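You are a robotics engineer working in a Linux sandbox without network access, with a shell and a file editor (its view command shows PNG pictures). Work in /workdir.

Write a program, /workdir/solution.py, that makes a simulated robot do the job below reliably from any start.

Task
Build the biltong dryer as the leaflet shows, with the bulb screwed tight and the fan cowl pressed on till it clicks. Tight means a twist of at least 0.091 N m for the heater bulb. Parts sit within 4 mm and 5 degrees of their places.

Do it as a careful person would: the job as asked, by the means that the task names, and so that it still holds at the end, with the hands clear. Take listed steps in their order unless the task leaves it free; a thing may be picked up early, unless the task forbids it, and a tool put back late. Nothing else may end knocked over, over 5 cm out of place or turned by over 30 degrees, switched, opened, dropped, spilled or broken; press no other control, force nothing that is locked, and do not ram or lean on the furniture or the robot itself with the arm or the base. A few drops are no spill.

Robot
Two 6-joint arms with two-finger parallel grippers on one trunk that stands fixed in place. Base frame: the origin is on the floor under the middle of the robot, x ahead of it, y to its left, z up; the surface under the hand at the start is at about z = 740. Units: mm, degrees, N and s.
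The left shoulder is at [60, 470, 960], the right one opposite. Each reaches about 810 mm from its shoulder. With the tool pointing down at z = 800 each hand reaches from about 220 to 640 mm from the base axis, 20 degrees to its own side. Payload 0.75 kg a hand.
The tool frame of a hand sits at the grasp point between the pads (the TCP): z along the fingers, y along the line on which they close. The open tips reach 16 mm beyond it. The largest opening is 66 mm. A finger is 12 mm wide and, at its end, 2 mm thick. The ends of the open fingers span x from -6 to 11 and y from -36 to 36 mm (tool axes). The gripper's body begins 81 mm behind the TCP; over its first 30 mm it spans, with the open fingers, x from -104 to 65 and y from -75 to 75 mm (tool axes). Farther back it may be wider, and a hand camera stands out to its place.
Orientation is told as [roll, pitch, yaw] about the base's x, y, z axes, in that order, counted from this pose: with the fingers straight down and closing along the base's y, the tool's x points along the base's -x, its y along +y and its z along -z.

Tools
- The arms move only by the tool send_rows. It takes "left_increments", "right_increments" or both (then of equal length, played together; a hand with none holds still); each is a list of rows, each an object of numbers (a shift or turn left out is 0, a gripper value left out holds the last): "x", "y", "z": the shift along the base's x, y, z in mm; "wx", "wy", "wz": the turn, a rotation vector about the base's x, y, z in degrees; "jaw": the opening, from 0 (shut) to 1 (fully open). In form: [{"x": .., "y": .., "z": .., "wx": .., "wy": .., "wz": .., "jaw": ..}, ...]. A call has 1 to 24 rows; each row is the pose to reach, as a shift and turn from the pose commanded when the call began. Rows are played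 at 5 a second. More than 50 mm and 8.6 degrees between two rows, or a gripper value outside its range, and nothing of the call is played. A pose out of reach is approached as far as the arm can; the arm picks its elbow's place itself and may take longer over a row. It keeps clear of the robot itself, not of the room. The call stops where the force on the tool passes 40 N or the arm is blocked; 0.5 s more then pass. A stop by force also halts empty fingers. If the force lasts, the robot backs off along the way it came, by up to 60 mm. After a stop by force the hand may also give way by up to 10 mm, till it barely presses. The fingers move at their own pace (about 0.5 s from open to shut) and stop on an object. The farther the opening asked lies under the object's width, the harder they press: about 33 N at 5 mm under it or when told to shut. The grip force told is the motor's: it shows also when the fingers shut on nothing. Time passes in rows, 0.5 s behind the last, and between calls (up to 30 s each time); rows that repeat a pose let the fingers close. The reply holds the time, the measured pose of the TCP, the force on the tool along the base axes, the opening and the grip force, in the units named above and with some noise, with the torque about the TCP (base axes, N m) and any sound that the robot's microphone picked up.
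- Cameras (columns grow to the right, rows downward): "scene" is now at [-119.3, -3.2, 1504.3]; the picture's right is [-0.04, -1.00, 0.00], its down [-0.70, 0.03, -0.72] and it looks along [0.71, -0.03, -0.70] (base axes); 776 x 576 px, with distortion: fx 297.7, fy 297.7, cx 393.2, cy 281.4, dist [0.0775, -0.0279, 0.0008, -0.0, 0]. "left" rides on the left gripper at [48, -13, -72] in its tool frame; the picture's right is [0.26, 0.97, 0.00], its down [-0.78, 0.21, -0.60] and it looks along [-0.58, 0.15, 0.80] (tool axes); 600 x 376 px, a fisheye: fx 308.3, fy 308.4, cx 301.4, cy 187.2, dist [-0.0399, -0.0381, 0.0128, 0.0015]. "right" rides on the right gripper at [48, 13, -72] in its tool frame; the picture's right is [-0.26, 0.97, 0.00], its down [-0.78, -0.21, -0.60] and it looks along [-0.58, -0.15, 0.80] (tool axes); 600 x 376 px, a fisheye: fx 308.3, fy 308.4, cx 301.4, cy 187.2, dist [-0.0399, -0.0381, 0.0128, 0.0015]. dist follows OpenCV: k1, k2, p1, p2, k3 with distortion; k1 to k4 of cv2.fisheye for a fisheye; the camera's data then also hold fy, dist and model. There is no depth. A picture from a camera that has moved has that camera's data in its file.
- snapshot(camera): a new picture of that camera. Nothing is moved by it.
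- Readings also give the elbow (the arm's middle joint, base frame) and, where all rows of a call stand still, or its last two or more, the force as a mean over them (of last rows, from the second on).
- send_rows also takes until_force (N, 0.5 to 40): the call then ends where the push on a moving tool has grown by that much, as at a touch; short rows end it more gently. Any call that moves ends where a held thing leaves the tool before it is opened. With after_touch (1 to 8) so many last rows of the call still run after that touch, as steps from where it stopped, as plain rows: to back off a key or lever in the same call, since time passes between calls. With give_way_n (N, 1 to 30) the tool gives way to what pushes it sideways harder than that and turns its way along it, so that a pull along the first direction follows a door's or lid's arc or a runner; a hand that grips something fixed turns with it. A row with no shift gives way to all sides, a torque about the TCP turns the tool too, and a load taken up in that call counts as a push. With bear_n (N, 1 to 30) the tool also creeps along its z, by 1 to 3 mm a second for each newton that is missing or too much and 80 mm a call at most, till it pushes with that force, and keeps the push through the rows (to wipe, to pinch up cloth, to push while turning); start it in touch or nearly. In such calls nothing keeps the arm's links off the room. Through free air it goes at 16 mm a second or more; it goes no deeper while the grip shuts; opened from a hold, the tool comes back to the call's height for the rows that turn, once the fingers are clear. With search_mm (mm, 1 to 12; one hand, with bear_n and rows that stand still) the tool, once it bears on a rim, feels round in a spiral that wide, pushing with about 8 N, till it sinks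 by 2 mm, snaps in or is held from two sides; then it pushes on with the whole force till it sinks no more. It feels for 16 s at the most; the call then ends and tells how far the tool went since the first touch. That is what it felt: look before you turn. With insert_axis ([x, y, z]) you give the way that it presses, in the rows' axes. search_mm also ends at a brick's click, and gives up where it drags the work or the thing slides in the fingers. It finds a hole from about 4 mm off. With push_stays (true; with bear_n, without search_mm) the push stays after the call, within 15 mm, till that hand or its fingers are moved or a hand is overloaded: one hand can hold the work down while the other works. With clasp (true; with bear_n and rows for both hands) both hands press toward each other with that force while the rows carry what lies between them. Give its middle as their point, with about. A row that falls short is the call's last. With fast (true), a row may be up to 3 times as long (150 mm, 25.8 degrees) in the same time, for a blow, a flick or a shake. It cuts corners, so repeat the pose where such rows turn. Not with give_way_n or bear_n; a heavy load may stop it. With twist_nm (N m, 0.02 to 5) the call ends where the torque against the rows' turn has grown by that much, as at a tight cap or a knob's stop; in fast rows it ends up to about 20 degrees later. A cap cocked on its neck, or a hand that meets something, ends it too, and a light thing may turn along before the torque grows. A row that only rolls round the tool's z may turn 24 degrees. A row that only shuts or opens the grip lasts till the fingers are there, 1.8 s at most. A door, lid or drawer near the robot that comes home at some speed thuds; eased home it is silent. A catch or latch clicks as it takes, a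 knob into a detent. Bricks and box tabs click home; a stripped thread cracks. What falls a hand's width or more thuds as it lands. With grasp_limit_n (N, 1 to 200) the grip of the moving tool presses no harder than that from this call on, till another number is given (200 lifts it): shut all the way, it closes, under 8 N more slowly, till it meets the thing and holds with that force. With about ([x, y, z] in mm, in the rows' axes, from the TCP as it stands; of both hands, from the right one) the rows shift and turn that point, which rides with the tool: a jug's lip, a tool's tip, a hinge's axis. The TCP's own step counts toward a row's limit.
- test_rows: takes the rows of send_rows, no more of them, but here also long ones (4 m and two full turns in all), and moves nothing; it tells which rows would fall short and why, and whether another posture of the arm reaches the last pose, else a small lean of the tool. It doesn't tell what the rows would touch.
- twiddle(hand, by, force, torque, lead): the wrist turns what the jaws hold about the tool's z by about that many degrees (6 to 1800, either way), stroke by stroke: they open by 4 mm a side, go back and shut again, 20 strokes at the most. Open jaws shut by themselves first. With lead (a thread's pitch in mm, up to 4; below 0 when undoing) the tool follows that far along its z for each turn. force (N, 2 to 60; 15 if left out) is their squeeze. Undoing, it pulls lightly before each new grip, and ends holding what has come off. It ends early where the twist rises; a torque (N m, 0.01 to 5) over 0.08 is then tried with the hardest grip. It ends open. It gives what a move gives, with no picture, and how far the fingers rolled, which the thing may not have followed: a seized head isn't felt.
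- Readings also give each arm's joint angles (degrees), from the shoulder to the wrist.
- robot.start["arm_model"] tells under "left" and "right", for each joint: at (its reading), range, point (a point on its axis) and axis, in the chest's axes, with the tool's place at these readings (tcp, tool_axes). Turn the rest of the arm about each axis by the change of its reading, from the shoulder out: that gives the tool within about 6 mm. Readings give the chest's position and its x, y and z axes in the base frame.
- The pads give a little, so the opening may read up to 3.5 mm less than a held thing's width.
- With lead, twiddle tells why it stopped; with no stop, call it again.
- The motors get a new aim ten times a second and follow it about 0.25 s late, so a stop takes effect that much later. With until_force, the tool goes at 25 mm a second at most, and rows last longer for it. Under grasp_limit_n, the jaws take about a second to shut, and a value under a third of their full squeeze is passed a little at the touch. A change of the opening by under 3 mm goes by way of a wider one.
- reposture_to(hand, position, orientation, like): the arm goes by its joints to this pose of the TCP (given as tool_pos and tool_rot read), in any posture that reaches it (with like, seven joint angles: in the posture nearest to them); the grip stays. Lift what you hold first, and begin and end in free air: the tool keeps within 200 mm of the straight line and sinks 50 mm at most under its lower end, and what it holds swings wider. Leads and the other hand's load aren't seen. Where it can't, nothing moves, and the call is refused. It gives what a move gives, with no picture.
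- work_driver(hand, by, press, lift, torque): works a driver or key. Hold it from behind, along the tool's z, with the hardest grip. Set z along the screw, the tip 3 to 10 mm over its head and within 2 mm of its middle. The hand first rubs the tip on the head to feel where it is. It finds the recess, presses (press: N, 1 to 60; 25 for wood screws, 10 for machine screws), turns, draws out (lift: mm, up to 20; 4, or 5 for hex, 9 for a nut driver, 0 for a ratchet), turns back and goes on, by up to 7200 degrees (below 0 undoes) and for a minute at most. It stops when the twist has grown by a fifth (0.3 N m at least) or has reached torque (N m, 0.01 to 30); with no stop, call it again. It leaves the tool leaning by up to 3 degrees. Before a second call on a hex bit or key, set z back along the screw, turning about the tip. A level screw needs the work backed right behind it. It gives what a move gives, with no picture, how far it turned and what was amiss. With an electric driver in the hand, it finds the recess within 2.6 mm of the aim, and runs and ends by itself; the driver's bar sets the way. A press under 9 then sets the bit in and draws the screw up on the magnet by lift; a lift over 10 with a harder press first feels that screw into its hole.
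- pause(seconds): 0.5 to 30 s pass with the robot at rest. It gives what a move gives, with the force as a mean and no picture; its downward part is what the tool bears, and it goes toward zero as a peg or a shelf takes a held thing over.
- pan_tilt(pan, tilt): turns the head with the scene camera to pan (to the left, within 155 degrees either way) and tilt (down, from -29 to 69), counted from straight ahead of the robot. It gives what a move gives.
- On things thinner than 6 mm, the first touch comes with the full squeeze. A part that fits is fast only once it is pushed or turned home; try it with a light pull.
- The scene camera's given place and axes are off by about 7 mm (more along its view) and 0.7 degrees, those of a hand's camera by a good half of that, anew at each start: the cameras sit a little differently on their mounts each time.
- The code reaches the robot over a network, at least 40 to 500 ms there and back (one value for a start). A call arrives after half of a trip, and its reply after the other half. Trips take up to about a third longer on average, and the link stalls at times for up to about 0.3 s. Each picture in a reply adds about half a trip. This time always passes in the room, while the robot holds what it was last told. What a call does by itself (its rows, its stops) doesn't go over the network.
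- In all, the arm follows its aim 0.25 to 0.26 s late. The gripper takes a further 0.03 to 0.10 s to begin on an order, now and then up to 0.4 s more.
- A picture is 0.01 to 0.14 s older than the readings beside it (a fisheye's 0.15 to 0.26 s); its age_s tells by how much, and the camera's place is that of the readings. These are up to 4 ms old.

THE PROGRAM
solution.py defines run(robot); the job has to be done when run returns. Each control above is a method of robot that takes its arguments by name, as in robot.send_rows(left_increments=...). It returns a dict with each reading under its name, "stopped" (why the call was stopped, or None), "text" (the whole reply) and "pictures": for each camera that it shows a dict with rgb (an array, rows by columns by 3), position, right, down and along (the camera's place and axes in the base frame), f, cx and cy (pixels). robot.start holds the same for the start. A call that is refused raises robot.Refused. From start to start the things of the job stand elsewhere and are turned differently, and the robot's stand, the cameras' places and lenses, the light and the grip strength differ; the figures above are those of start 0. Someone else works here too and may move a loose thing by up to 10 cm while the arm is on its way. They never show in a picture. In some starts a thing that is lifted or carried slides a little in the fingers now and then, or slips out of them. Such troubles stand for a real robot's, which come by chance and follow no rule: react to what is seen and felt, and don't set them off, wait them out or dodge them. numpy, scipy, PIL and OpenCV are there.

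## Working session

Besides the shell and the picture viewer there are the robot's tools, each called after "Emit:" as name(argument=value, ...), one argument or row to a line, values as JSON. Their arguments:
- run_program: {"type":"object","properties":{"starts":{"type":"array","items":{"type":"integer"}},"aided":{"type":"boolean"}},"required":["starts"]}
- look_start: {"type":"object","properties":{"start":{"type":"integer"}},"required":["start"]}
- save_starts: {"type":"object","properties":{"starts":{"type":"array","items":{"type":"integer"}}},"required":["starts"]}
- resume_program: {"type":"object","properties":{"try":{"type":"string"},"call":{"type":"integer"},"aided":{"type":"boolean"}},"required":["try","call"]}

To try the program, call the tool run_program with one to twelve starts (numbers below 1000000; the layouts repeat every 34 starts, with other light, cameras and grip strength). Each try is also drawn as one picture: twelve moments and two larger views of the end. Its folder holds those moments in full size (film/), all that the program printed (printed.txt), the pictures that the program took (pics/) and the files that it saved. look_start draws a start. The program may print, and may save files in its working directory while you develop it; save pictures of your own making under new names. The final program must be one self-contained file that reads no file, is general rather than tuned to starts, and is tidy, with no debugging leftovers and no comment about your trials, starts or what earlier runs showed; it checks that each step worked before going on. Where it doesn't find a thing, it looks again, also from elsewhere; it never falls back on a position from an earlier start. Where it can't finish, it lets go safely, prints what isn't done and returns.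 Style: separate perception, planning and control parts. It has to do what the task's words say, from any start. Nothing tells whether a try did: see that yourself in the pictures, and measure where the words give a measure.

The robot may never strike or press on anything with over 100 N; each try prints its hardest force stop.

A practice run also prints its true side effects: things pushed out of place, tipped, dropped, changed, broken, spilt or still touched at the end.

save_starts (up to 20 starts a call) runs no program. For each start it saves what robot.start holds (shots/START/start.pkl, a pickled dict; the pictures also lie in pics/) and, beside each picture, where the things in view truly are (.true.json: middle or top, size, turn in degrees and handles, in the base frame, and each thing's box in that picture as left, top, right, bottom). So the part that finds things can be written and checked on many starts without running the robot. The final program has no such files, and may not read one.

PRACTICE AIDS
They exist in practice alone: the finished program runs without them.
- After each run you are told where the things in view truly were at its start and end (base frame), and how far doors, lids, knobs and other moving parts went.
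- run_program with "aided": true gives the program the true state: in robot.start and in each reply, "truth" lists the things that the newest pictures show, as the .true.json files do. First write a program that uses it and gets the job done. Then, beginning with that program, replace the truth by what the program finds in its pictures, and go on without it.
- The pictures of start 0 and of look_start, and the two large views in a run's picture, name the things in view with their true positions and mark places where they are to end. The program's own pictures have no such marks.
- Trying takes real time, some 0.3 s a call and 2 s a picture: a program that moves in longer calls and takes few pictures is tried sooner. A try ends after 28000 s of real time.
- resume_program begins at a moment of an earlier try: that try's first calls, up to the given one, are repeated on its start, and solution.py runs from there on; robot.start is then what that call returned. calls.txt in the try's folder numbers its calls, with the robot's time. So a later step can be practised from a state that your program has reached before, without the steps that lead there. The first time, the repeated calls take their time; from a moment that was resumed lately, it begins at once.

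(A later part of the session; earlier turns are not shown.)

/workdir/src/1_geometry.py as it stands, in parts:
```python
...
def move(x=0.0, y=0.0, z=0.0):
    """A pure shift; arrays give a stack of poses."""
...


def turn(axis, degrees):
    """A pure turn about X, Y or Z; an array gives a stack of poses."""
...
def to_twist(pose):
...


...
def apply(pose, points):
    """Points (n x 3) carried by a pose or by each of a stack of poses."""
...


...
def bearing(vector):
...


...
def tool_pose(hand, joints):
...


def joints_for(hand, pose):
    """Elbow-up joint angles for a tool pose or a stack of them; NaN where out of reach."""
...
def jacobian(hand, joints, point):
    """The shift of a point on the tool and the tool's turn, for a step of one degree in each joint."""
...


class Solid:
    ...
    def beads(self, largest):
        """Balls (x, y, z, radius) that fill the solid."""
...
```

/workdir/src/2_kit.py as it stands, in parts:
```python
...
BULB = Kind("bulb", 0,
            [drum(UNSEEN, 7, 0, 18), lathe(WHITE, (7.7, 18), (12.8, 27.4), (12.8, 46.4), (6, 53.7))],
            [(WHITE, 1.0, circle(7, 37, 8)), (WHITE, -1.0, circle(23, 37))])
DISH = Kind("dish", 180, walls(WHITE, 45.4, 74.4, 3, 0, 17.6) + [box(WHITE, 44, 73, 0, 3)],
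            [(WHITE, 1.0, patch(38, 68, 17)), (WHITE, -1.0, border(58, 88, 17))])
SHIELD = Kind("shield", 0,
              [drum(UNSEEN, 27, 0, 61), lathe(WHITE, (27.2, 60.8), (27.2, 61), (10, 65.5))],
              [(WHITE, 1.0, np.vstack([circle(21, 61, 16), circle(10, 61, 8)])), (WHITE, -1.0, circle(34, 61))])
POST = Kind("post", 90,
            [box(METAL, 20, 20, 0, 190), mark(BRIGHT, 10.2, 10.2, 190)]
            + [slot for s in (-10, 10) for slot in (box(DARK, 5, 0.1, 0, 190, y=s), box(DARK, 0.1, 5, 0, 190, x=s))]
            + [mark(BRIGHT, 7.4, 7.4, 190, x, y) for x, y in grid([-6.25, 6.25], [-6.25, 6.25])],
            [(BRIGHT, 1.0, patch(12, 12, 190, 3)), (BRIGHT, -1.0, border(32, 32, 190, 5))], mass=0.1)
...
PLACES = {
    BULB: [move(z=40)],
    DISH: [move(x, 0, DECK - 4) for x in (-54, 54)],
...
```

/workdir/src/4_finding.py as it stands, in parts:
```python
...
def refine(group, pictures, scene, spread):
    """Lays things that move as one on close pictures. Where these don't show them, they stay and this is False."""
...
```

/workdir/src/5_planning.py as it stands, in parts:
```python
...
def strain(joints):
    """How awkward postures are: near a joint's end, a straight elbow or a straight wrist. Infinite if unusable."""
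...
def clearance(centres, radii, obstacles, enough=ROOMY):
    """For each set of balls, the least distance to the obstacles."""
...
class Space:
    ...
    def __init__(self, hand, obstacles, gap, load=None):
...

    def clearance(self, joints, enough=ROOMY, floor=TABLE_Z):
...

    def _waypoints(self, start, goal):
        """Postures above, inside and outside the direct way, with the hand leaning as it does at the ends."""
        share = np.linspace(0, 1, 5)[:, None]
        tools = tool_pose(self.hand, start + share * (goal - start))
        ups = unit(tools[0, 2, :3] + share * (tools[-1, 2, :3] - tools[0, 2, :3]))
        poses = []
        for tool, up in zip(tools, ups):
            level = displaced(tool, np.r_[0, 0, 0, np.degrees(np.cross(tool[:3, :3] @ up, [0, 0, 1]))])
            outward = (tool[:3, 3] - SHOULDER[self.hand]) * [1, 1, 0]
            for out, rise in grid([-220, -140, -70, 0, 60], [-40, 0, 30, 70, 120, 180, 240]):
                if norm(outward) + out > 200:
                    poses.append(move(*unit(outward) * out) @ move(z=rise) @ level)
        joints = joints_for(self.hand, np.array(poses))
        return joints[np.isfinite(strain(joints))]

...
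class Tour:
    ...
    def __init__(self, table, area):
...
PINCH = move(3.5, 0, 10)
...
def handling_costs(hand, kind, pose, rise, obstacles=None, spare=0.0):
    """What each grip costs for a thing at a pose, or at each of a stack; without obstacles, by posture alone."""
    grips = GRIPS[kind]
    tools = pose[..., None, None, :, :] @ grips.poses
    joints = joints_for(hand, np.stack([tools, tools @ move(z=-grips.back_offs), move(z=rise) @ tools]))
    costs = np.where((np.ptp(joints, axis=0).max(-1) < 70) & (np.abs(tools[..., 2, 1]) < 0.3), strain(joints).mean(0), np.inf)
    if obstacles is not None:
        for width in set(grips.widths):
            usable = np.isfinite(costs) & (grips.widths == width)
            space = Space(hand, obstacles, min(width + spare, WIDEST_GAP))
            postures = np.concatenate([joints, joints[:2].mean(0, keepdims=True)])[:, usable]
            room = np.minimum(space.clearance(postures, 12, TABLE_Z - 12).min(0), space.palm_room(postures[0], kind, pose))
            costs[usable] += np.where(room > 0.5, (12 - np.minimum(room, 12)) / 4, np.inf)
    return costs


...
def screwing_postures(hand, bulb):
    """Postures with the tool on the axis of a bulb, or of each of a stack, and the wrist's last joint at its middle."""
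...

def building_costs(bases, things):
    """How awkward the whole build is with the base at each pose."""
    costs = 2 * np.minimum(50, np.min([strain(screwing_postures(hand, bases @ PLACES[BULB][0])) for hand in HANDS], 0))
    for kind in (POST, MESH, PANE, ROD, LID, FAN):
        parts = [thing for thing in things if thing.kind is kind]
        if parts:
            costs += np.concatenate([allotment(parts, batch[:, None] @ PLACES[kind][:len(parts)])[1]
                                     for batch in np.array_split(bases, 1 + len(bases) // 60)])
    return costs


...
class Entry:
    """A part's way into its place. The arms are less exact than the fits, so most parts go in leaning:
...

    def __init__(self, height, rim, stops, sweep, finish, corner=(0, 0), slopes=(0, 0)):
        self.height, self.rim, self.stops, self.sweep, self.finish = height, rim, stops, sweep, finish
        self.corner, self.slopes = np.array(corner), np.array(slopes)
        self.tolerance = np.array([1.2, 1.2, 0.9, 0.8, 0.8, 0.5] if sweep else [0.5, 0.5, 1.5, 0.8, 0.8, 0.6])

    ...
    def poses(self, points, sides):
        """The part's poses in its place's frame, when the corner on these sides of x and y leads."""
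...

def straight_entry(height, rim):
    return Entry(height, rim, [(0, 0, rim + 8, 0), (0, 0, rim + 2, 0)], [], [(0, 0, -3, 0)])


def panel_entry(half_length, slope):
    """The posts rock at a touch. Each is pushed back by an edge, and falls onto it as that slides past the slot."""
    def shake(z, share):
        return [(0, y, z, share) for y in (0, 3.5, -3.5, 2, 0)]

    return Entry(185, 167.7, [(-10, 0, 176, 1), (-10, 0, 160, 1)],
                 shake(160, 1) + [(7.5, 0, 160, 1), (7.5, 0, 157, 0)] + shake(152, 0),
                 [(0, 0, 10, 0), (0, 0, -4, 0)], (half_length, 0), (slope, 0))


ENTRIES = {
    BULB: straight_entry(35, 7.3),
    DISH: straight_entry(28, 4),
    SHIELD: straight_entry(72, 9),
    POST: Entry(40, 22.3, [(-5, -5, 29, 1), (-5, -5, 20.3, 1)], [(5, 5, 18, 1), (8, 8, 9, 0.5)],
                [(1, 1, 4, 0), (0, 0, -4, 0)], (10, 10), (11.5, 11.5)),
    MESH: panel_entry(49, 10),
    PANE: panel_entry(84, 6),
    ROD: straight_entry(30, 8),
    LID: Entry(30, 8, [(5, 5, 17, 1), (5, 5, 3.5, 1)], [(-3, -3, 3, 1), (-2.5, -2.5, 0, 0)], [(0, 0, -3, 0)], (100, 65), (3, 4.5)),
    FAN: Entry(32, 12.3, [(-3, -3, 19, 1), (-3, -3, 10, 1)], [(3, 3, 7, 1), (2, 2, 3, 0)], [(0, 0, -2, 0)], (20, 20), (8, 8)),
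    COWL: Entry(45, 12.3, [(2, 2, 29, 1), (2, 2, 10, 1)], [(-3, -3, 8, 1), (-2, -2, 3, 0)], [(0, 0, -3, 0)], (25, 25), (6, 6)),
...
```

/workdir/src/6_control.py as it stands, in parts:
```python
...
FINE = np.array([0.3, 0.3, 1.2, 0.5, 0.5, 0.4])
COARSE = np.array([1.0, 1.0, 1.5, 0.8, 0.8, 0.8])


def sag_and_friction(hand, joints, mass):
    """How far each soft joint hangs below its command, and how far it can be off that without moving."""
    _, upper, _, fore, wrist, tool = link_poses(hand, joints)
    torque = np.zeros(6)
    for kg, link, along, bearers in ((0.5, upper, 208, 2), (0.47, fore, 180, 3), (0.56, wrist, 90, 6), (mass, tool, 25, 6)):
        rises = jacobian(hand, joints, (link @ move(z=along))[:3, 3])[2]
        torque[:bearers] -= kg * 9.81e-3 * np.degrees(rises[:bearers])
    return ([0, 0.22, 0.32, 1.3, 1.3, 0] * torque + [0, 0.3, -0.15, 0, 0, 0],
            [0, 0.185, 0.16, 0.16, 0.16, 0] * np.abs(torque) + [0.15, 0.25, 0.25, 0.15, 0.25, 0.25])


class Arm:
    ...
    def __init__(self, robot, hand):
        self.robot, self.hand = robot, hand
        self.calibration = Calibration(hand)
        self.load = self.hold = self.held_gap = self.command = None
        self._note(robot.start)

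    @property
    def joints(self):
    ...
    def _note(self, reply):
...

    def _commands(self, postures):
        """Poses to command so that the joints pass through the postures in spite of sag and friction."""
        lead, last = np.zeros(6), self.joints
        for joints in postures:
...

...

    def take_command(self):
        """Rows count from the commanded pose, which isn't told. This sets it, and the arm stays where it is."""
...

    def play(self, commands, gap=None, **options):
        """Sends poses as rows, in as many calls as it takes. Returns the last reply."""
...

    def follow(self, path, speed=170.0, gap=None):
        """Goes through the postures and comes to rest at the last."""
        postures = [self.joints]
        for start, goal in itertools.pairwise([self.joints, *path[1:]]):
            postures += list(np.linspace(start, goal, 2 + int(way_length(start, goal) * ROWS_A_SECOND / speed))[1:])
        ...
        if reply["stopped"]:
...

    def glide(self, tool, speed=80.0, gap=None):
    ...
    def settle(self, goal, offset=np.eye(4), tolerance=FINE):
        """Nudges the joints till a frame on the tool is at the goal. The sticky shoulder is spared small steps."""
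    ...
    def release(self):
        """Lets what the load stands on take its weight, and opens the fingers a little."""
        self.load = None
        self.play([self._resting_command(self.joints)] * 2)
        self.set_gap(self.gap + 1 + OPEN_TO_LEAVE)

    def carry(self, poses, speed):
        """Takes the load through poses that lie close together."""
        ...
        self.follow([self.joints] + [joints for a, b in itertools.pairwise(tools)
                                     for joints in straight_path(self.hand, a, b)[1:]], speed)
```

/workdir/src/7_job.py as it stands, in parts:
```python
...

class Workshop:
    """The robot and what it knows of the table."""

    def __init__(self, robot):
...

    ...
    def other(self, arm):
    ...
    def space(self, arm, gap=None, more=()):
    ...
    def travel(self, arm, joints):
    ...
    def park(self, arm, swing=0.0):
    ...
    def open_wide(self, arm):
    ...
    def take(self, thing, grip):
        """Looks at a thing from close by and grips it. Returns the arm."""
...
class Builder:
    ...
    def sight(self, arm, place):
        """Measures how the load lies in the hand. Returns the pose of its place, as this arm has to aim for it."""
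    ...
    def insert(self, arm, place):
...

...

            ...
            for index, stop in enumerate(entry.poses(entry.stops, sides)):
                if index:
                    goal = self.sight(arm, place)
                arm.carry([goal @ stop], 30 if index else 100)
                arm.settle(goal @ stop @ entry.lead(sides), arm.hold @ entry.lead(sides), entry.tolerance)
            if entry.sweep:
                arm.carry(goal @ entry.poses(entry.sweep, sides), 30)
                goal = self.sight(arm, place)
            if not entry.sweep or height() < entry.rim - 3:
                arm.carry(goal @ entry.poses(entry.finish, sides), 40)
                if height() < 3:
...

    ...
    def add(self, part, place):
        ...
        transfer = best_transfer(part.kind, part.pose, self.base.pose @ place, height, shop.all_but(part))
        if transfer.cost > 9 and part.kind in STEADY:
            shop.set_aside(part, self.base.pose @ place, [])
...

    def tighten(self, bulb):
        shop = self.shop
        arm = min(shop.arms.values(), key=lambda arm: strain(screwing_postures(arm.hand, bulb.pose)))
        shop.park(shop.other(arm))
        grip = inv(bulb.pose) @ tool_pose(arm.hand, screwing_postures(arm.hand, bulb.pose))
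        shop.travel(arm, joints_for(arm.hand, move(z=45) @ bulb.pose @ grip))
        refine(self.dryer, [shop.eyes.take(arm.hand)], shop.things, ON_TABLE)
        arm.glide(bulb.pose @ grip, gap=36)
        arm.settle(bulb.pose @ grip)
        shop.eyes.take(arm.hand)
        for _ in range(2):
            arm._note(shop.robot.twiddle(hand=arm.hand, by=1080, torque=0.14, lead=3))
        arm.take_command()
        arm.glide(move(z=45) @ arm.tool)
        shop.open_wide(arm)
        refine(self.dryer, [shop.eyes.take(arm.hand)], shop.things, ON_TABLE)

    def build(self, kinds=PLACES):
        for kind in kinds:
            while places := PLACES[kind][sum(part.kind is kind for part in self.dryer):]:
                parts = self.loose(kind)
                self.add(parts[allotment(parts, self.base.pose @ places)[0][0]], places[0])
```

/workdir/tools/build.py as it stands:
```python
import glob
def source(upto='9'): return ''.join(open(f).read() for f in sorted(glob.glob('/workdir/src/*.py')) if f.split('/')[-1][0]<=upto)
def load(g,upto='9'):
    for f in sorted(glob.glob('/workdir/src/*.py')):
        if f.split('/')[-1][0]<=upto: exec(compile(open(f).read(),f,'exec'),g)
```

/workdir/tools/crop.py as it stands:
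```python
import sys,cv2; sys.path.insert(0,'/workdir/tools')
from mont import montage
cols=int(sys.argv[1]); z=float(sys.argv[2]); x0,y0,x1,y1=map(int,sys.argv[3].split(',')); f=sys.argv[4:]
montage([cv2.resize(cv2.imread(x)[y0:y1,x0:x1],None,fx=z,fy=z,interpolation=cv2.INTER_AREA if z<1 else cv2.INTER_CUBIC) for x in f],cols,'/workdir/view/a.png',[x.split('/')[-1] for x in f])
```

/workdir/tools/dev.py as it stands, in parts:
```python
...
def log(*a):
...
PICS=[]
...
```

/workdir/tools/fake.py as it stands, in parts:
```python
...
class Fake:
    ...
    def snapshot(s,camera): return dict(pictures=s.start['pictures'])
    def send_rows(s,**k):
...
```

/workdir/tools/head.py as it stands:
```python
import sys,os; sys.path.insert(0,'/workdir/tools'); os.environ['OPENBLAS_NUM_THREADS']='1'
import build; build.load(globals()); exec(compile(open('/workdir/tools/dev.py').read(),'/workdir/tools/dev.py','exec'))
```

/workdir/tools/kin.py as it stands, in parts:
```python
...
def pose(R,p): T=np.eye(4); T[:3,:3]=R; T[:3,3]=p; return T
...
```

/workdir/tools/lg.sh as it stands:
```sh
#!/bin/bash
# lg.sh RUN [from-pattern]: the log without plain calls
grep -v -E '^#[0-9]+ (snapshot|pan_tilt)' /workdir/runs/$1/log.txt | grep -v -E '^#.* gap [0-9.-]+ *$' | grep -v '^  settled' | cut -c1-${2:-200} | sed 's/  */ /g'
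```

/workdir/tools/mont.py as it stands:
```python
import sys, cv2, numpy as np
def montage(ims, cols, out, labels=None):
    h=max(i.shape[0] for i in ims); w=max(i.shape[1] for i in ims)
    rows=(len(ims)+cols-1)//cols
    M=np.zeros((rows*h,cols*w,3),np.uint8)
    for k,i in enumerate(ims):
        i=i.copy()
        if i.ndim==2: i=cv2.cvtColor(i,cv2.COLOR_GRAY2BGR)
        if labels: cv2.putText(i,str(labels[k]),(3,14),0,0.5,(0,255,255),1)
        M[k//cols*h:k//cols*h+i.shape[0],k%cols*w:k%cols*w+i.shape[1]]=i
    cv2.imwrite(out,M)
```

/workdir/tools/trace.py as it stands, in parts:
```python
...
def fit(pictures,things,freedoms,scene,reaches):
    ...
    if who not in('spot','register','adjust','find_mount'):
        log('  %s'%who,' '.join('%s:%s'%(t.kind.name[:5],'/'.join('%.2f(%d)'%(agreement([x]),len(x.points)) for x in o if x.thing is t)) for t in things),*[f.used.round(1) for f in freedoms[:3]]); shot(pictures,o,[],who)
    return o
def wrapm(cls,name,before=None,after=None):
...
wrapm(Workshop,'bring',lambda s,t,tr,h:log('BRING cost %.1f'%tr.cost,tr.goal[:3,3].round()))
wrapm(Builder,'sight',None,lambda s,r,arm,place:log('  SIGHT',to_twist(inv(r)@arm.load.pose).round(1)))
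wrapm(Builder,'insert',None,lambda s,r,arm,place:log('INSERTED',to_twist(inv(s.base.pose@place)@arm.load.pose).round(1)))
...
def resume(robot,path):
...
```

View /workdir/view/a.png

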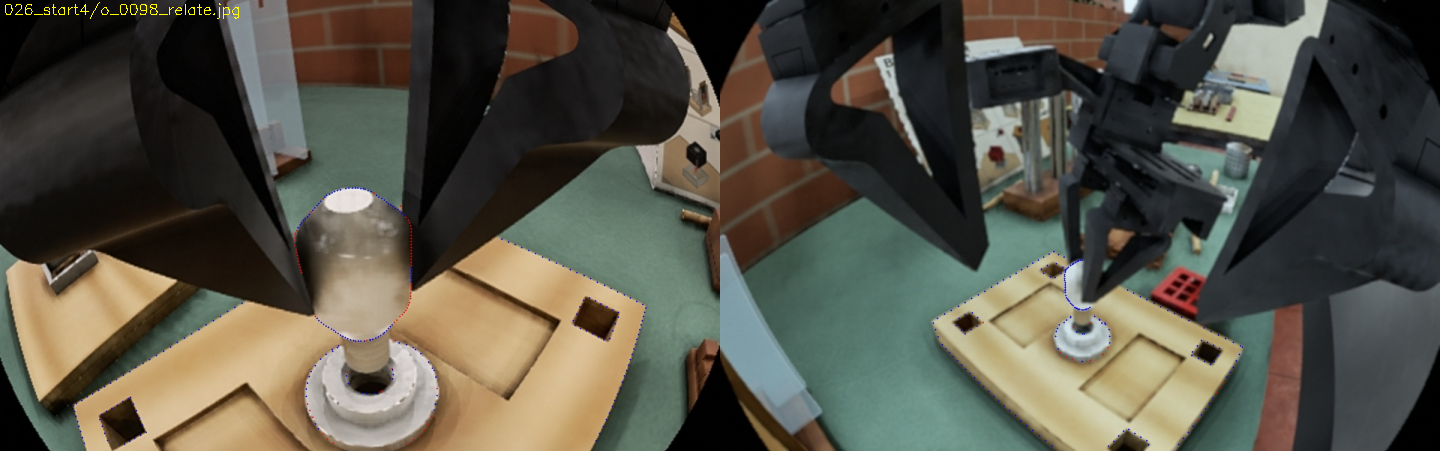

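```bash
cd /workdir && grep -v snapshot runs/026_start4/log.txt | sed -n '/TAKE bulb/,$p' | grep -v relate | grep -B1 -A1 settled | grep -v SIGHT | grep -A1 settled | grep -B1 send | cut -c1-100 | grep -v '^--'; grep -n "down\|twid" runs/015_start7/log.txt | tail -8 | cut -c1-300
cat > solution.py <<'E'
exec(open('/workdir/tools/head.py').read()); exec(open('/workdir/tools/trace.py').read())
@guarded
def run(robot):
    b=resume(robot,'026_start4/ck79.pkl'); shop=b.shop; shop.robot.n=108; r=shop.robot.pause(seconds=.5)
    for a in shop.arms.values(): a._note(r)
    R=shop.robot; R.snapshot(camera='left')
    for i in range(3):
        R.send_rows(right_increments=[dict(z=-k) for k in (1,2,3,4,5,6,6)]); R.snapshot(camera='left')
    R.send_rows(right_increments=[dict(z=k) for k in (3,6,9,12,15,18,21,24,24)])
    R.send_rows(right_increments=[dict(jaw=.5)]*2); R.snapshot(camera='left')
E
```

```text
  settled [ 0.8  0.9  0.5 -0.1 -0.1 -0.2]
#86 send r 2 cpu0.0 t215.2 [478.0, -443.9, 787.8] F [3.2, -0.1, -0.3] gap 24.0   
  settled [-0.7 -1.1 -1.1 -0.2  0.3 -0.2]
#108 send r 7 cpu0.0 t254.4 [372.7, 44.2, 830.8] F [-1.2, -1.0, 4.3] gap 24.0   
  settled [-1.5 -2.3 -4.1 -0.5  0.2  0.1]
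#126 send r 8 cpu0.0 t278.5 [373.8, 45.4, 832.2] F [-0.2, -2.6, 3.2] gap 24.0   
  settled [-0.1 -0.2 -0.9 -0.3  0.1 -0. ]
#148 send r 7 cpu0.0 t308.4 [372.5, 43.5, 829.4] F [-3.5, -6.4, 1.2] gap 24.0   
  settled [-0.6 -0.8 -0.8 -0.1  0.2 -0. ]
#172 send r 7 cpu0.0 t340.9 [371.5, 41.9, 829.6] F [-7.2, -11.9, 3.2] gap 24.0   
  settled [-0.7 -1.2 -1.2 -0.3  0.1 -0.4]
#192 send r 7 cpu0.0 t367.7 [372.9, 41.3, 829.3] F [-0.7, -3.2, 3.3] gap 24.0   
  settled [-0.4 -1.2 -1.3 -0.3  0.3  0.2]
#210 send r 7 cpu0.0 t391.7 [371.3, 40.4, 829.2] F [-7.0, -16.1, 3.1] gap 24.0   
34:  down [-0.36 -0.15  2.73  0.03  0.18 -0.09]
77:  down [ 0.08 -1.02 -0.04 -0.3  -0.17 -0.05]
85:#92 twid l 0 cpu0.1 t246.5 [468.5, 148.6, 826.6] F [0.5, 3.2, -0.4] gap 24.1 {'by': 360, 'force': 15, 'torque': 0.12, 'lead': 2.8} the arm has no room for the strokes ['fingers rolled: 283.0', 'strokes: 5', 'stopped: the arm has no room for the strokes']
99:#94 twid l 0 cpu0.0 t272.6 [468.5, 147.1, 826.4] F [2.0, 0.8, 1.1] gap 24.1 {'by': 360, 'force': 15, 'torque': 0.12, 'lead': 2.8} the arm has no room for the strokes ['fingers rolled: 3.0', 'strokes: 3', 'stopped: the arm has no room for the strokes']
113:#96 twid l 0 cpu0.0 t299.4 [468.3, 146.7, 826.7] F [-8.8, 6.6, 0.8] gap 24.1 {'by': 360, 'force': 15, 'torque': 0.12, 'lead': 2.8} the arm has no room for the strokes ['fingers rolled: 3.0', 'strokes: 3', 'stopped: the arm has no room for the strokes']
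```

Emit:
resume_program(
  try="026_start4",
  call=108,
  aided=true,
)

```text
start 4: the program ran to its end; ended at 268 s after 11 calls; force stops 0; side effects: none; picture: runs/027_start4/film.png
truly, at the start (base frame, mm): dryer base middle [541.0, 18.0, 765.0], turned 4.0 degrees; corner post middle [569.0, -189.0, 845.0], turned -99.0 degrees; corner post middle [559.0, -249.0, 845.0], turned -99.0 degrees; corner post middle [550.0, -308.0, 845.0], turned -99.0 degrees; corner post middle [540.0, -367.0, 845.0], turned -99.0 degrees; notched pane middle [535.0, 323.0, 837.0], turned -96.0 degrees; mesh panel middle [456.0, 332.0, 837.0], turned -96.0 degrees; notched pane middle [575.0, 319.0, 837.0], turned -96.0 degrees; mesh panel middle [495.0, 327.0, 837.0], turned -96.0 degrees; hanging rod middle [328.0, -230.0, 745.0], turned -75.0 degrees; hanging rod middle [641.0, -200.0, 745.0], turned 94.0 degrees; hanging rod middle [324.0, -373.0, 763.0], turned 92.0 degrees; bulb shield middle [289.0, -510.0, 773.0], turned 177.0 degrees; drip dish middle [320.0, 88.0, 749.0], turned -66.0 degrees; drip dish middle [302.0, -349.0, 749.0], turned -3.0 degrees; dryer lid middle [330.0, 311.0, 754.0], turned -91.0 degrees
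truly, at the end (base frame, mm): dryer base middle [368.0, 49.0, 765.0], turned -15.0 degrees; corner post middle [569.0, -189.0, 845.0], turned -99.0 degrees; corner post middle [559.0, -249.0, 845.0], turned -99.0 degrees; corner post middle [550.0, -308.0, 845.0], turned -99.0 degrees; corner post middle [540.0, -367.0, 845.0], turned -99.0 degrees; notched pane middle [535.0, 323.0, 837.0], turned -96.0 degrees; mesh panel middle [456.0, 332.0, 837.0], turned -96.0 degrees; notched pane middle [575.0, 319.0, 837.0], turned -96.0 degrees; mesh panel middle [495.0, 327.0, 837.0], turned -96.0 degrees; hanging rod middle [328.0, -230.0, 745.0], turned -75.0 degrees; hanging rod middle [641.0, -200.0, 745.0], turned 94.0 degrees; hanging rod middle [324.0, -373.0, 763.0], turned 92.0 degrees; bulb shield middle [289.0, -510.0, 773.0], turned 177.0 degrees; drip dish middle [509.0, 538.0, 749.0], turned 90.0 degrees; drip dish middle [302.0, -349.0, 749.0], turned -3.0 degrees; dryer lid middle [330.0, 311.0, 754.0], turned -91.0 degrees
```

```bash
cd /workdir; grep send runs/027_start4/log.txt | cut -c1-120; python tools/crop.py 5 3 250,85,340,200 $(ls runs/027_start4/pics/*left.png | tail -5); python -c "
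import cv2; i=cv2.imread('view/a.png'); cv2.imwrite('view/a.png',i[::-1])"
```

```text
#111 send r 7 cpu0.0 t258.1 [373.3, 45.2, 831.0] F [0.2, -0.7, 8.1] gap 23.8   
#113 send r 7 cpu0.0 t260.8 [374.7, 46.6, 831.0] F [1.7, 1.7, 9.6] gap 23.9   
#115 send r 7 cpu0.0 t263.2 [376.4, 47.9, 829.9] F [-1.9, -5.4, 12.5] gap 23.9   
#117 send r 9 cpu0.0 t266.0 [372.8, 43.5, 824.3] F [-4.4, -7.4, -5.8] gap 23.8   
#118 send r 2 cpu0.0 t267.4 [372.1, 43.0, 824.5] F [-4.2, -7.8, -3.8] gap 33.0   
```

View /workdir/view/a.png

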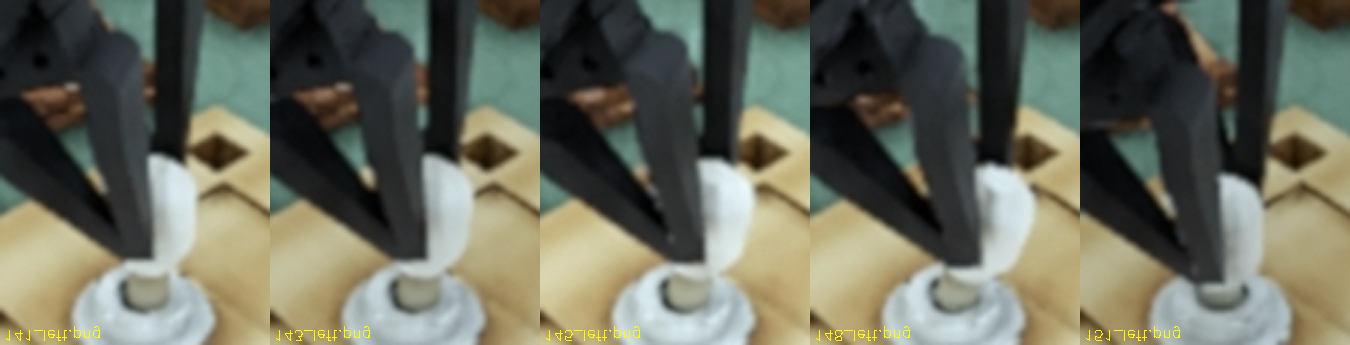

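```bash
cd /workdir && python - <<'E'
s=open('src/5_planning.py').read()
s=s.replace('''def straight_entry(height, rim):
    return Entry(height, rim, [(0, 0, rim + 8, 0), (0, 0, rim + 2, 0)], [], [(0, 0, -3, 0)])
''','''def straight_entry(height, rim, stir):
    """Short parts go straight down, and are stirred round under light pressure till they drop in."""
    turns = np.arange(17) / 8
    radii, depths = np.interp(turns, (0, 1, 2), (0, stir, 0)), np.interp(turns, (0, 2), (rim - 4, -3))
    spiral = np.c_[radii * np.cos(2 * np.pi * turns), radii * np.sin(2 * np.pi * turns), depths, 0 * turns]
    return Entry(height, rim, [(0, 0, rim + 7, 0), (0, 0, rim + 3, 0)], [], spiral)
''')
s=s.replace("straight_entry(35, 7.3)","straight_entry(35, 8, 3)").replace("straight_entry(28, 4)","straight_entry(28, 4, 2.5)").replace("straight_entry(72, 9)","straight_entry(72, 9, 1.5)").replace("straight_entry(30, 8)","straight_entry(30, 8, 0)")
s=s.replace("[0.5, 0.5, 1.5, 0.8, 0.8, 0.6]","[0.8, 0.8, 2, 0.8, 0.8, 0.6]")
s=s.replace('''    if obstacles is not None:
        for width''','''    costs += np.nan_to_num(np.maximum(0, 90 - joints[0, ..., 2]) / 25) ** 2
    if obstacles is not None:
        for width''')
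open('src/5_planning.py','w').write(s)
s=open('src/2_kit.py').read()
s=s.replace("BULB: [move(z=40)]","BULB: [move(z=39)]")
open('src/2_kit.py','w').write(s)
s=open('src/7_job.py').read()
s=s.replace("transfer.cost > 9","transfer.cost > 14")
open('src/7_job.py','w').write(s)
s=open('tools/trace.py').read()
s=s.replace("wrapm(Builder,'sight',None,lambda s,r,arm,place:log('  SIGHT',to_twist(inv(r)@arm.load.pose).round(1)))","""def _sg(s,r,arm,place): LAST['goal']=r; LAST['part']=arm.load; log('  SIGHT',to_twist(inv(r)@arm.load.pose).round(1))
wrapm(Builder,'sight',None,_sg)
wrapm(Arm,'carry',None,lambda s,r,poses,v:len(poses)>1 and LAST.get('part') is s.load and log('  CARRIED',to_twist(inv(LAST['goal'])@s.load.pose).round(1)))""")
s=s.replace("*[f.used.round(1) for f in freedoms[:3]]","*[str(f.used.round(1)+0).replace('0.','.').replace(' . ',' 0 ') if 0 else '('+' '.join('%.2g'%round(v,1) if abs(v)>=.05 else '0' for v in f.used)+')' for f in freedoms[:2]]")
open('tools/trace.py','w').write(s)
E
cat > solution.py <<'E'
exec(open('/workdir/tools/head.py').read()); exec(open('/workdir/tools/trace.py').read())
@guarded
def run(robot):
    b=resume(robot,'026_start4/ck79.pkl')
    b.build([BULB]); b.tighten(b.dryer[-1]); b.build([DISH,SHIELD,POST])
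E
```

```text
(no output)
```

Emit:
resume_program(
  try="026_start4",
  call=79,
  aided=true,
)

```text
start 4: the program ran to its end; ended at 900 s after 322 calls; force stops 0; side effects: bd post3 is still touched; picture: runs/028_start4/film.png
truly, at the start (base frame, mm): dryer base middle [541.0, 18.0, 765.0], turned 4.0 degrees; corner post middle [569.0, -189.0, 845.0], turned -99.0 degrees; corner post middle [559.0, -249.0, 845.0], turned -99.0 degrees; corner post middle [550.0, -308.0, 845.0], turned -99.0 degrees; corner post middle [540.0, -367.0, 845.0], turned -99.0 degrees; notched pane middle [535.0, 323.0, 837.0], turned -96.0 degrees; mesh panel middle [456.0, 332.0, 837.0], turned -96.0 degrees; notched pane middle [575.0, 319.0, 837.0], turned -96.0 degrees; mesh panel middle [495.0, 327.0, 837.0], turned -96.0 degrees; hanging rod middle [328.0, -230.0, 745.0], turned -75.0 degrees; hanging rod middle [641.0, -200.0, 745.0], turned 94.0 degrees; hanging rod middle [324.0, -373.0, 763.0], turned 92.0 degrees; bulb shield middle [289.0, -510.0, 773.0], turned 177.0 degrees; drip dish middle [320.0, 88.0, 749.0], turned -66.0 degrees; drip dish middle [302.0, -349.0, 749.0], turned -3.0 degrees; dryer lid middle [330.0, 311.0, 754.0], turned -91.0 degrees
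truly, at the end (base frame, mm): dryer base middle [364.0, 59.0, 765.0], turned -15.0 degrees; corner post middle [569.0, -189.0, 845.0], turned -99.0 degrees; corner post middle [559.0, -249.0, 845.0], turned -99.0 degrees; corner post middle [550.0, -308.0, 845.0], turned -99.0 degrees; corner post middle [248.0, 29.0, 886.0], turned -14.0 degrees; notched pane middle [535.0, 323.0, 837.0], turned -96.0 degrees; mesh panel middle [456.0, 332.0, 837.0], turned -96.0 degrees; notched pane middle [575.0, 319.0, 837.0], turned -96.0 degrees; mesh panel middle [495.0, 327.0, 837.0], turned -96.0 degrees; hanging rod middle [328.0, -230.0, 745.0], turned -75.0 degrees; hanging rod middle [641.0, -200.0, 745.0], turned 94.0 degrees; hanging rod middle [422.0, -521.0, 745.0], turned -135.0 degrees; bulb shield middle [365.0, 62.0, 806.0], turned 76.0 degrees; drip dish middle [312.0, 73.0, 777.0], turned -16.0 degrees; drip dish middle [417.0, 46.0, 777.0], turned 165.0 degrees; dryer lid middle [330.0, 311.0, 754.0], turned -91.0 degrees
EXC Trouble("the post doesn't go in")
```

```bash
cd /workdir; tools/lg.sh 028_start4 300 | grep -v -E "relate|refine|SIGHT|BRING" | head -60
```

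```text
TAKE bulb [ 484.9 -444.4 766.4] yaw -2.5 lean 0.8 [0.86 0.99] right tilt 29
 CARRIED [-0.7 1.8 -1. 0.3 0. 0.1]
INSERTED [ 0.4 1.6 -1.3 0.3 -0.4 -0. ]
CHECK bulb [-0.3 0.18 -0.45 0.73 0.15 0.82]
CHECKPOINT 105 bulb
#116 twid l 0 cpu0.0 t323.2 [370.5, 54.3, 822.1] F [-5.7, 8.5, 0.0] gap 24.1 {'by': 1080, 'torque': 0.14, 'lead': 3} the arm has no room for the strokes ['fingers rolled: 205.0', 'strokes: 6', 'stopped: the arm has no room for the strokes']
#117 twid l 0 cpu0.0 t359.5 [369.5, 56.2, 821.7] F [-6.0, 9.7, 0.1] gap 24.1 {'by': 1080, 'torque': 0.14, 'lead': 3} the arm has no room for the strokes ['fingers rolled: 78.0', 'strokes: 4', 'stopped: the arm has no room for the strokes']
CHECKPOINT 121 tight
TAKE dish [512. 539.8 749.4] yaw -89.8 lean 0.1 [0.71 0.83] left tilt 0
 CARRIED [-1.2 3.3 2.4 0.4 0.5 -0.3]
INSERTED [-1.3 2.5 3.3 0.5 0.5 -0.2]
CHECK dish [-0.96 3.63 3.03 3.18 0.54 -0.01]
CHECKPOINT 146 dish
ASIDE rod [ 329.4 -372.6 761.2] yaw 92.5 lean 1.5 [0.8 0.96]
TAKE rod [ 329.4 -372.6 761.2] yaw 92.5 lean 1.5 [0.8 0.96] right tilt 29
 set_aside rod:0.90(84) (-0.7 0.9 -1.9 0.1 1.2 0.4)
TAKE dish [ 308.4 -349.3 749.3] yaw -3.0 lean 3.1 [0.63 0.71] right tilt 29
 CARRIED [-1.1 -4.8 4.8 -1.2 0.3 -0.3]
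 CARRIED [-1.2 -3.8 4. -0.9 0.4 -0.1]
 CARRIED [-0.6 -3. 1.1 -0.7 0.2 0. ]
INSERTED [-1.3 -2.6 0.1 -0.7 0.4 0. ]
CHECK dish [-0.86 -0.95 1.09 -0.78 -0.84 -0.1 ]
CHECKPOINT 237 dish
TAKE shield [ 296.4 -510.9 771.6] yaw -4.3 lean 3.3 [0.79 0.92] right tilt 29
 CARRIED [-4.8 0.3 2. 0. 0.9 -0.1]
INSERTED [-4.5 0.7 1.3 0.3 0.9 -0.2]
CHECK shield [-2.77 0.02 2.11 -0.46 -2.67 -0.14]
CHECKPOINT 269 shield
TAKE post [ 546.9 -366.5 844.9] yaw 81.0 lean 0.1 [] right tilt 19
 CARRIED [-8.4 -3.4 23.7 -7.5 -5.7 -0.3]
 CARRIED [ 4.5 -15.4 23.5 4.2 6.4 0.1]
 CARRIED [ 6.1 -3.9 24.2 -7.6 6.2 0.5]
 CARRIED [-9.2 -2.3 23.4 -7.4 -5.6 -0.3]
 CARRIED [ 3.1 -12.8 21. 4.7 6.6 0.3]
 CARRIED [ 4.8 -4.2 24.5 -7.6 6.5 0.3]
TROUBLE the post doesn't go in
Traceback (most recent call last):
 File "<string>", line 39, in run
 File "solution.py", line 5, in run
 b.build([BULB]); b.tighten(b.dryer[-1]); b.build([DISH,SHIELD,POST])
 ~~~~~~~^^^^^^^^^^^^^^^^^^^^
 File "/workdir/src/7_job.py", line 287, in build
 self.add(parts[allotment(parts, self.base.pose @ places)[0][0]], places[0])
 ~~~~~~~~^^^^^^^^^^^^^^^^^^^^^^^^^^^^^^^^^^^^^^^^^^^^^^^^^^^^^^^^^^^^^^^^^^^
 File "<string>", line 16, in g
 File "/workdir/src/7_job.py", line 261, in add
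 self.insert(arm, place)
 ~~~~~~~~~~~^^^^^^^^^^^^
 File "<string>", line 16, in g
 File "/workdir/src/7_job.py", line 238, in insert
 raise Trouble(f"the {part.kind.name} doesn't go in")
<run_path>.Trouble: the post doesn't go in
```

```bash
cd /workdir && sed -n '/TAKE post/,$p' runs/028_start4/log.txt | grep -v '^#' | sed 's/  */ /g' | head -24 | cut -c1-170; ls runs/028_start4/o_* | tail -18 | head -3; python tools/crop.py 3 0.7 1500,0,2150,752 $(ls runs/028_start4/o_* | tail -18 | head -3)
```

```text
TAKE post [ 546.9 -366.5 844.9] yaw 81.0 lean 0.1 [] right tilt 19
 refine post:0.76(109) (0.6 -0.6 0 0 -0.3 -0.9)
 settled [ 0. 0.1 -0.2 0.2 0.1 -0.1]
 relate post:0.70(178)/0.65(182) base:0.92(95)/0.91(81) (-0.5 -0.7 -1.2 -0.2 -0.2 0) (0 0.5 -0.1 0.2 0.5 0.1)
 SIGHT [-1.7 -4.6 40.6 -0.2 0.2 -0. ]
 settled [ 0.1 -0.3 -0.3 0.1 0.1 0.2]
 relate post:0.65(181)/0.68(218) base:0.95(88)/0.91(78) (0 -0.4 -0.6 0 -0.2 -0.1) (-0.1 0 0.1 -0.1 0.1 -0.1)
 SIGHT [ 4.4 -4.8 33. -11.4 -11.1 -0.1]
 settled [-0.9 -0.5 0.7 0.1 0.1 0.1]
 CARRIED [-8.4 -3.4 23.7 -7.5 -5.7 -0.3]
 relate post:0.66(172)/0.65(189) base:0.95(94)/0.87(78) (-0.2 -0.1 -1 -0.1 -0.2 0) (0 0 -0.1 -0.4 0.8 0.2)
 SIGHT [-7.2 -1.3 24.1 -6.8 -6.1 -0.3]
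 relate post:0.67(175)/0.86(159) base:0.92(88)/0.91(81) (-0.4 -0.6 -0.7 -0.1 -0.2 0) (0.1 0 -0.1 0.1 -0.1 0.1)
 SIGHT [-9.3 -8.9 43.4 -7.6 -5.8 -0.4]
 settled [-0.2 -0.2 0.4 0.3 -0. 0. ]
 relate post:0.74(176)/0.63(169) base:0.87(97)/0.91(81) (-0.5 -0.3 -1.6 -0.2 -0.2 -0.1) (0.1 0 0.1 0 0.1 0.2)
 SIGHT [-4.4 3.8 33.5 11.7 11.5 0. ]
 settled [ 0.9 -1.7 -1.2 -0. 0. -0.1]
 CARRIED [ 4.5 -15.4 23.5 4.2 6.4 0.1]
 relate post:0.76(169)/0.67(185) base:0.94(90)/0.88(76) (-0.7 0 -1.5 0 -0.1 0) (-0.1 0 0 0.6 1.8 0)
 SIGHT [ 3.1 -10.5 24.4 6. 7.1 -0.3]
 relate post:0.74(165)/0.60(179) base:0.95(83)/0.90(80) (-0.6 -0.2 -1.6 -0.1 -0.1 0) (0 0 -0.1 0 0 -0.1)
 SIGHT [ 2.1 -15.9 41.6 5.2 7.4 0.1]
 settled [ 0.6 -0.9 -0.9 -0.2 0.1 -0.3]
runs/028_start4/o_0281_relate.jpg
runs/028_start4/o_0285_relate.jpg
runs/028_start4/o_0292_relate.jpg
```

View /workdir/view/a.png

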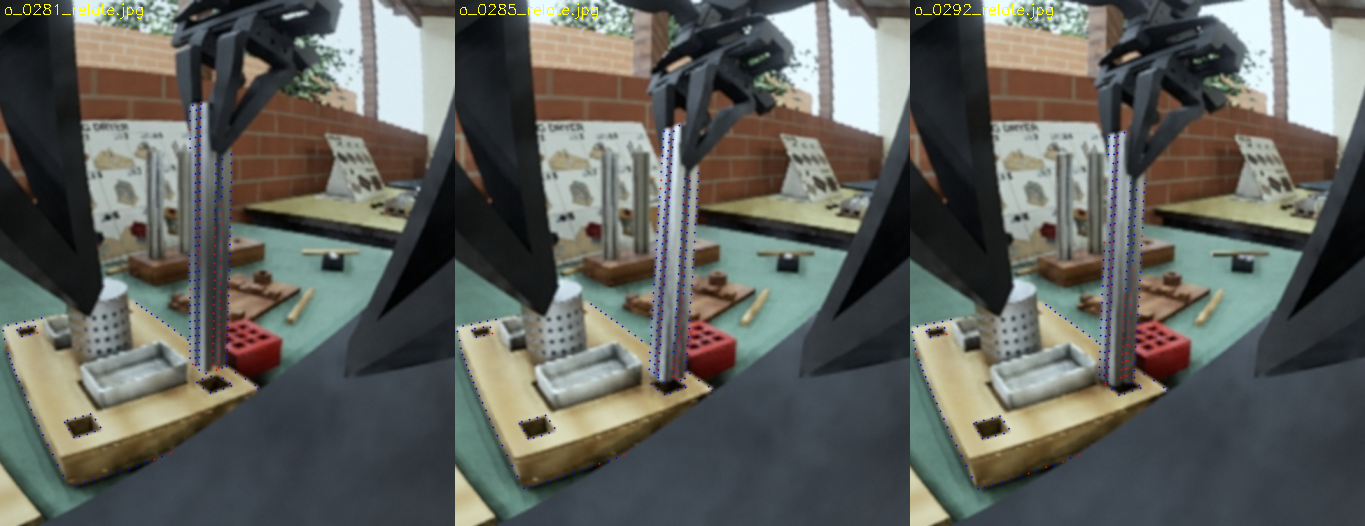

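```bash
cd /workdir && python - <<'E'
s=open('src/6_control.py').read()
s=s.replace('''COARSE = np.array([1.0, 1.0, 1.5, 0.8, 0.8, 0.8])
''','''COARSE = np.array([1.2, 1.2, 1.8, 0.8, 0.8, 0.8])
SOFTNESS = np.array([0, 0.22, 0.32, 1.3, 1.3, 0])  # degrees for each N m
''')
s=s.replace("return ([0, 0.22, 0.32, 1.3, 1.3, 0] * torque +","return (SOFTNESS * torque +")
a=s.index("    def _commands(self"); b=s.index("    def take_command")
s=s[:a]+'''    def _aim(self, joints):
        """The joint angles to command so that the arm rests in a posture with its push, and the friction there."""
        sag, friction = sag_and_friction(self.hand, joints, self.load.kind.mass if self.load else 0)
        if self.push:
            foot = (tool_pose(self.hand, joints) @ (self.hold if self.load else PINCH))[:3, 3]
            sag = sag + SOFTNESS * self.push * np.degrees(jacobian(self.hand, joints, foot)[2]) / 1000
        return joints - self.calibration.offsets - sag, friction

    def _commands(self, postures):
        """Poses to command so that the joints pass through the postures in spite of their friction."""
        lead, last = np.zeros(6), self.joints
        for joints in postures:
            aim, friction = self._aim(joints)
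            lead, last = np.clip(lead + 4 * (joints - last), -friction, friction), joints
            yield tool_pose(self.hand, aim + lead)

    def _resting_command(self, joints):
        return tool_pose(self.hand, self._aim(joints)[0])

'''+s[b:]
s=s.replace('''        self._note(robot.start)
''','''        self.push = 0.0
        self._note(robot.start)
''')
s=s.replace('''    def follow(self, path, speed=170.0, gap=None):
        """Goes through the postures and comes to rest at the last."""
        postures = [self.joints]
''','''    def follow(self, path, speed=170.0, gap=None, push=0.0):
        """Goes through the postures, pressing down with so many newtons, and comes to rest at the last."""
        postures, self.push = [self.joints], push
''')
s=s.replace('''        self.load = None
        self.play([self._resting''','''        self.load, self.push = None, 0.0
        self.play([self._resting''')
s=s.replace("def carry(self, poses, speed):","def carry(self, poses, speed, push=0.0):").replace("[1:]], speed)\n","[1:]], speed, push=push)\n")
s+='''
    def screw(self, degrees, torque):
        """Turns the tool clockwise about its axis under a light push. Returns whether the torque stopped it."""
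        self.push = 1.5
        start = self._resting_command(self.joints)
        self.play([start] * 2)
        stopped = self.play(start @ turn(Z, np.arange(0, degrees + 1, 7)), twist_nm=torque)["stopped"]
        self.release()
        return stopped
'''
open('src/6_control.py','w').write(s)

s=open('src/5_planning.py').read()
s=s.replace('''    def __init__(self, height, rim, stops, sweep, finish, corner=(0, 0), slopes=(0, 0)):
''','''    def __init__(self, height, rim, stops, sweep, finish, corner=(0, 0), slopes=(0, 0), push=0.0):
        self.push = push
''')
s=s.replace("np.interp(turns, (0, 2), (rim - 4, -3))","np.interp(turns, (0, 1.3, 2), (rim - 1, rim - 3, 0))")
s=s.replace("[(0, 0, rim + 7, 0), (0, 0, rim + 3, 0)], [], spiral)","[(0, 0, rim + 6, 0)], [], spiral)")
s=s.replace("[(0, 0, 10, 0), (0, 0, -4, 0)]","[(0, 0, 0, 0)]").replace("[(0, 0, -3, 0)]","[(0, 0, 0, 0)]").replace("[(0, 0, -2, 0)]","[(0, 0, 0, 0)]")
s=s.replace('''[(-5, -5, 29, 1), (-5, -5, 20.3, 1)], [(5, 5, 18, 1), (8, 8, 9, 0.5)],
                [(1, 1, 4, 0), (0, 0, -4, 0)], (10, 10), (11.5, 11.5)),''','''[(-5, -5, 27, 1)], [(-5, -5, 19, 1), (4, 4, 17.5, 1), (5, 5, 12, 0.55)],
                [(1, 1, 6, 0), (0, 0, 0, 0)], (10, 10), (11.5, 11.5), push=1.5),''')
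s=s.replace('''def building_costs(''','''def screwing_start(space, bulb, stroke):
    """The posture on a bulb from which a clockwise stroke has the most room."""
    middles = np.arange(-80, 81, 20)
    spins = middles[:, None] + SIDE[space.hand] * np.linspace(stroke, -stroke, 12) / 2
    postures = screwing_postures(space.hand, bulb) + spins[..., None] * np.eye(6)[5]
    return postures[np.argmax(space.palm_clearance(postures).min(1) - np.abs(middles) / 50), 0]


def building_costs(''')
s=s.replace('''    def _waypoints(self''','''    def palm_clearance(self, joints):
        return clearance(apply(tool_pose(self.hand, joints), PALM.beads[:, :3]), PALM.beads[:, 3], self.obstacles, 40)

    def _waypoints(self''')
open('src/5_planning.py','w').write(s)

s=open('src/7_job.py').read()
s=s.replace('''                if index:
                    goal = self.sight(arm, place)
                arm.carry([goal @ stop], 30 if index else 100)
                arm.settle(goal @ stop @ entry.lead(sides), arm.hold @ entry.lead(sides), entry.tolerance)
''','''                arm.carry([goal @ stop], 30 if index else 100)
                arm.settle(goal @ stop @ entry.lead(sides), arm.hold @ entry.lead(sides), entry.tolerance if index else COARSE)
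                if not index:
                    goal = self.sight(arm, place)
''')
s=s.replace("entry.poses(entry.sweep, sides), 30)","entry.poses(entry.sweep, sides), 30, entry.push)").replace("entry.poses(entry.finish, sides), 40)","entry.poses(entry.finish, sides), 50, 1.5)")
a=s.index("    def tighten"); b=s.index("    def build")
s=s[:a]+'''    def tighten(self, bulb):
        shop = self.shop
        arm = min(shop.arms.values(), key=lambda arm: strain(screwing_postures(arm.hand, bulb.pose)))
        shop.park(shop.other(arm))
        grip = inv(bulb.pose) @ tool_pose(arm.hand, screwing_start(shop.space(arm), bulb.pose, STROKE))
        shop.travel(arm, joints_for(arm.hand, move(z=45) @ bulb.pose @ grip))
        refine(self.dryer, [shop.eyes.take(arm.hand)], shop.things, ON_TABLE)
        stops = 0
        for _ in range(12):
            arm.follow([arm.joints, joints_for(arm.hand, bulb.pose @ grip)], 110, 38)
            refine(self.dryer, [shop.eyes.take(arm.hand)], shop.things, ON_TABLE)
            p = bulb.pose; refine([bulb], PICS[-1:], shop.things, (.3, .3, 5, .1, .1, .01)); log('BULBZ', (inv(self.base.pose) @ bulb.pose)[2, 3], bearing(self.base.pose[:3, 0])); bulb.pose = p
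            arm.settle(bulb.pose @ grip, tolerance=COARSE)
            arm.grip(bulb, 25.6)
            stops += bool(arm.screw(STROKE, 0.13))
            bulb.pose = p
            if stops == 3:
                break
        arm.glide(move(z=45) @ arm.tool)
        shop.open_wide(arm)
        refine(self.dryer, [shop.eyes.take(arm.hand)], shop.things, ON_TABLE)

'''+s[b:]
s=s.replace("\n\nclass Workshop","STROKE = 154\n\n\nclass Workshop",1).replace(")\n\nSTROKE",")\nSTROKE")
open('src/7_job.py','w').write(s)
s=open('tools/trace.py').read()
s=s.replace("to_twist(inv(LAST['goal'])@s.load.pose).round(1)))","to_twist(inv(LAST['goal'])@s.load.pose).round(1),'dq',(s.joints-joints_for(s.hand,poses[-1]@inv(s.hold))).round(1)))").replace("lambda s,r,poses,v:","lambda s,r,poses,*v:")
s+="Arm.push=0.0\n"
open('tools/trace.py','w').write(s)
E
sed -n 5,12p src/7_job.py
cat > solution.py <<'E'
exec(open('/workdir/tools/head.py').read()); exec(open('/workdir/tools/trace.py').read())
@guarded
def run(robot):
    b=resume(robot,'028_start4/ck105.pkl')
    b.tighten(b.dryer[-1]); b.build([DISH,SHIELD,POST,MESH])
E
```

```text
# ======================================================================================

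LARGE_KINDS = (BASE, LID, LEAFLET, STAND, RACK, TRAY)
SMALL_KINDS = (COWL, DISH, DISH, SHIELD, FAN, BULB, ROD, ROD, ROD)
STROKE = 154


class Workshop:
```

Emit:
resume_program(
  try="028_start4",
  call=105,
  aided=true,
)

```text
start 4: the program ran to its end; ended at 450 s after 81 calls; force stops 0; side effects: none; picture: runs/029_start4/film.png
truly, at the start (base frame, mm): dryer base middle [541.0, 18.0, 765.0], turned 4.0 degrees; corner post middle [569.0, -189.0, 845.0], turned -99.0 degrees; corner post middle [559.0, -249.0, 845.0], turned -99.0 degrees; corner post middle [550.0, -308.0, 845.0], turned -99.0 degrees; corner post middle [540.0, -367.0, 845.0], turned -99.0 degrees; notched pane middle [535.0, 323.0, 837.0], turned -96.0 degrees; mesh panel middle [456.0, 332.0, 837.0], turned -96.0 degrees; notched pane middle [575.0, 319.0, 837.0], turned -96.0 degrees; mesh panel middle [495.0, 327.0, 837.0], turned -96.0 degrees; hanging rod middle [328.0, -230.0, 745.0], turned -75.0 degrees; hanging rod middle [641.0, -200.0, 745.0], turned 94.0 degrees; hanging rod middle [324.0, -373.0, 763.0], turned 92.0 degrees; bulb shield middle [289.0, -510.0, 773.0], turned 177.0 degrees; drip dish middle [320.0, 88.0, 749.0], turned -66.0 degrees; drip dish middle [302.0, -349.0, 749.0], turned -3.0 degrees; dryer lid middle [330.0, 311.0, 754.0], turned -91.0 degrees
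truly, at the end (base frame, mm): dryer base middle [371.0, 47.0, 765.0], turned -92.0 degrees; corner post middle [569.0, -189.0, 845.0], turned -99.0 degrees; corner post middle [559.0, -249.0, 845.0], turned -99.0 degrees; corner post middle [550.0, -308.0, 845.0], turned -99.0 degrees; corner post middle [540.0, -367.0, 845.0], turned -99.0 degrees; notched pane middle [535.0, 323.0, 837.0], turned -96.0 degrees; mesh panel middle [456.0, 332.0, 837.0], turned -96.0 degrees; notched pane middle [575.0, 319.0, 837.0], turned -96.0 degrees; mesh panel middle [495.0, 327.0, 837.0], turned -96.0 degrees; hanging rod middle [328.0, -230.0, 745.0], turned -75.0 degrees; hanging rod middle [641.0, -200.0, 745.0], turned 94.0 degrees; hanging rod middle [324.0, -373.0, 763.0], turned 92.0 degrees; bulb shield middle [289.0, -510.0, 773.0], turned 177.0 degrees; drip dish middle [302.0, -349.0, 749.0], turned -3.0 degrees; dryer lid middle [330.0, 311.0, 754.0], turned -91.0 degrees; dryer fan middle [377.0, -430.0, 752.0], turned -155.0 degrees
EXC Trouble('the fingers missed the bulb')
```

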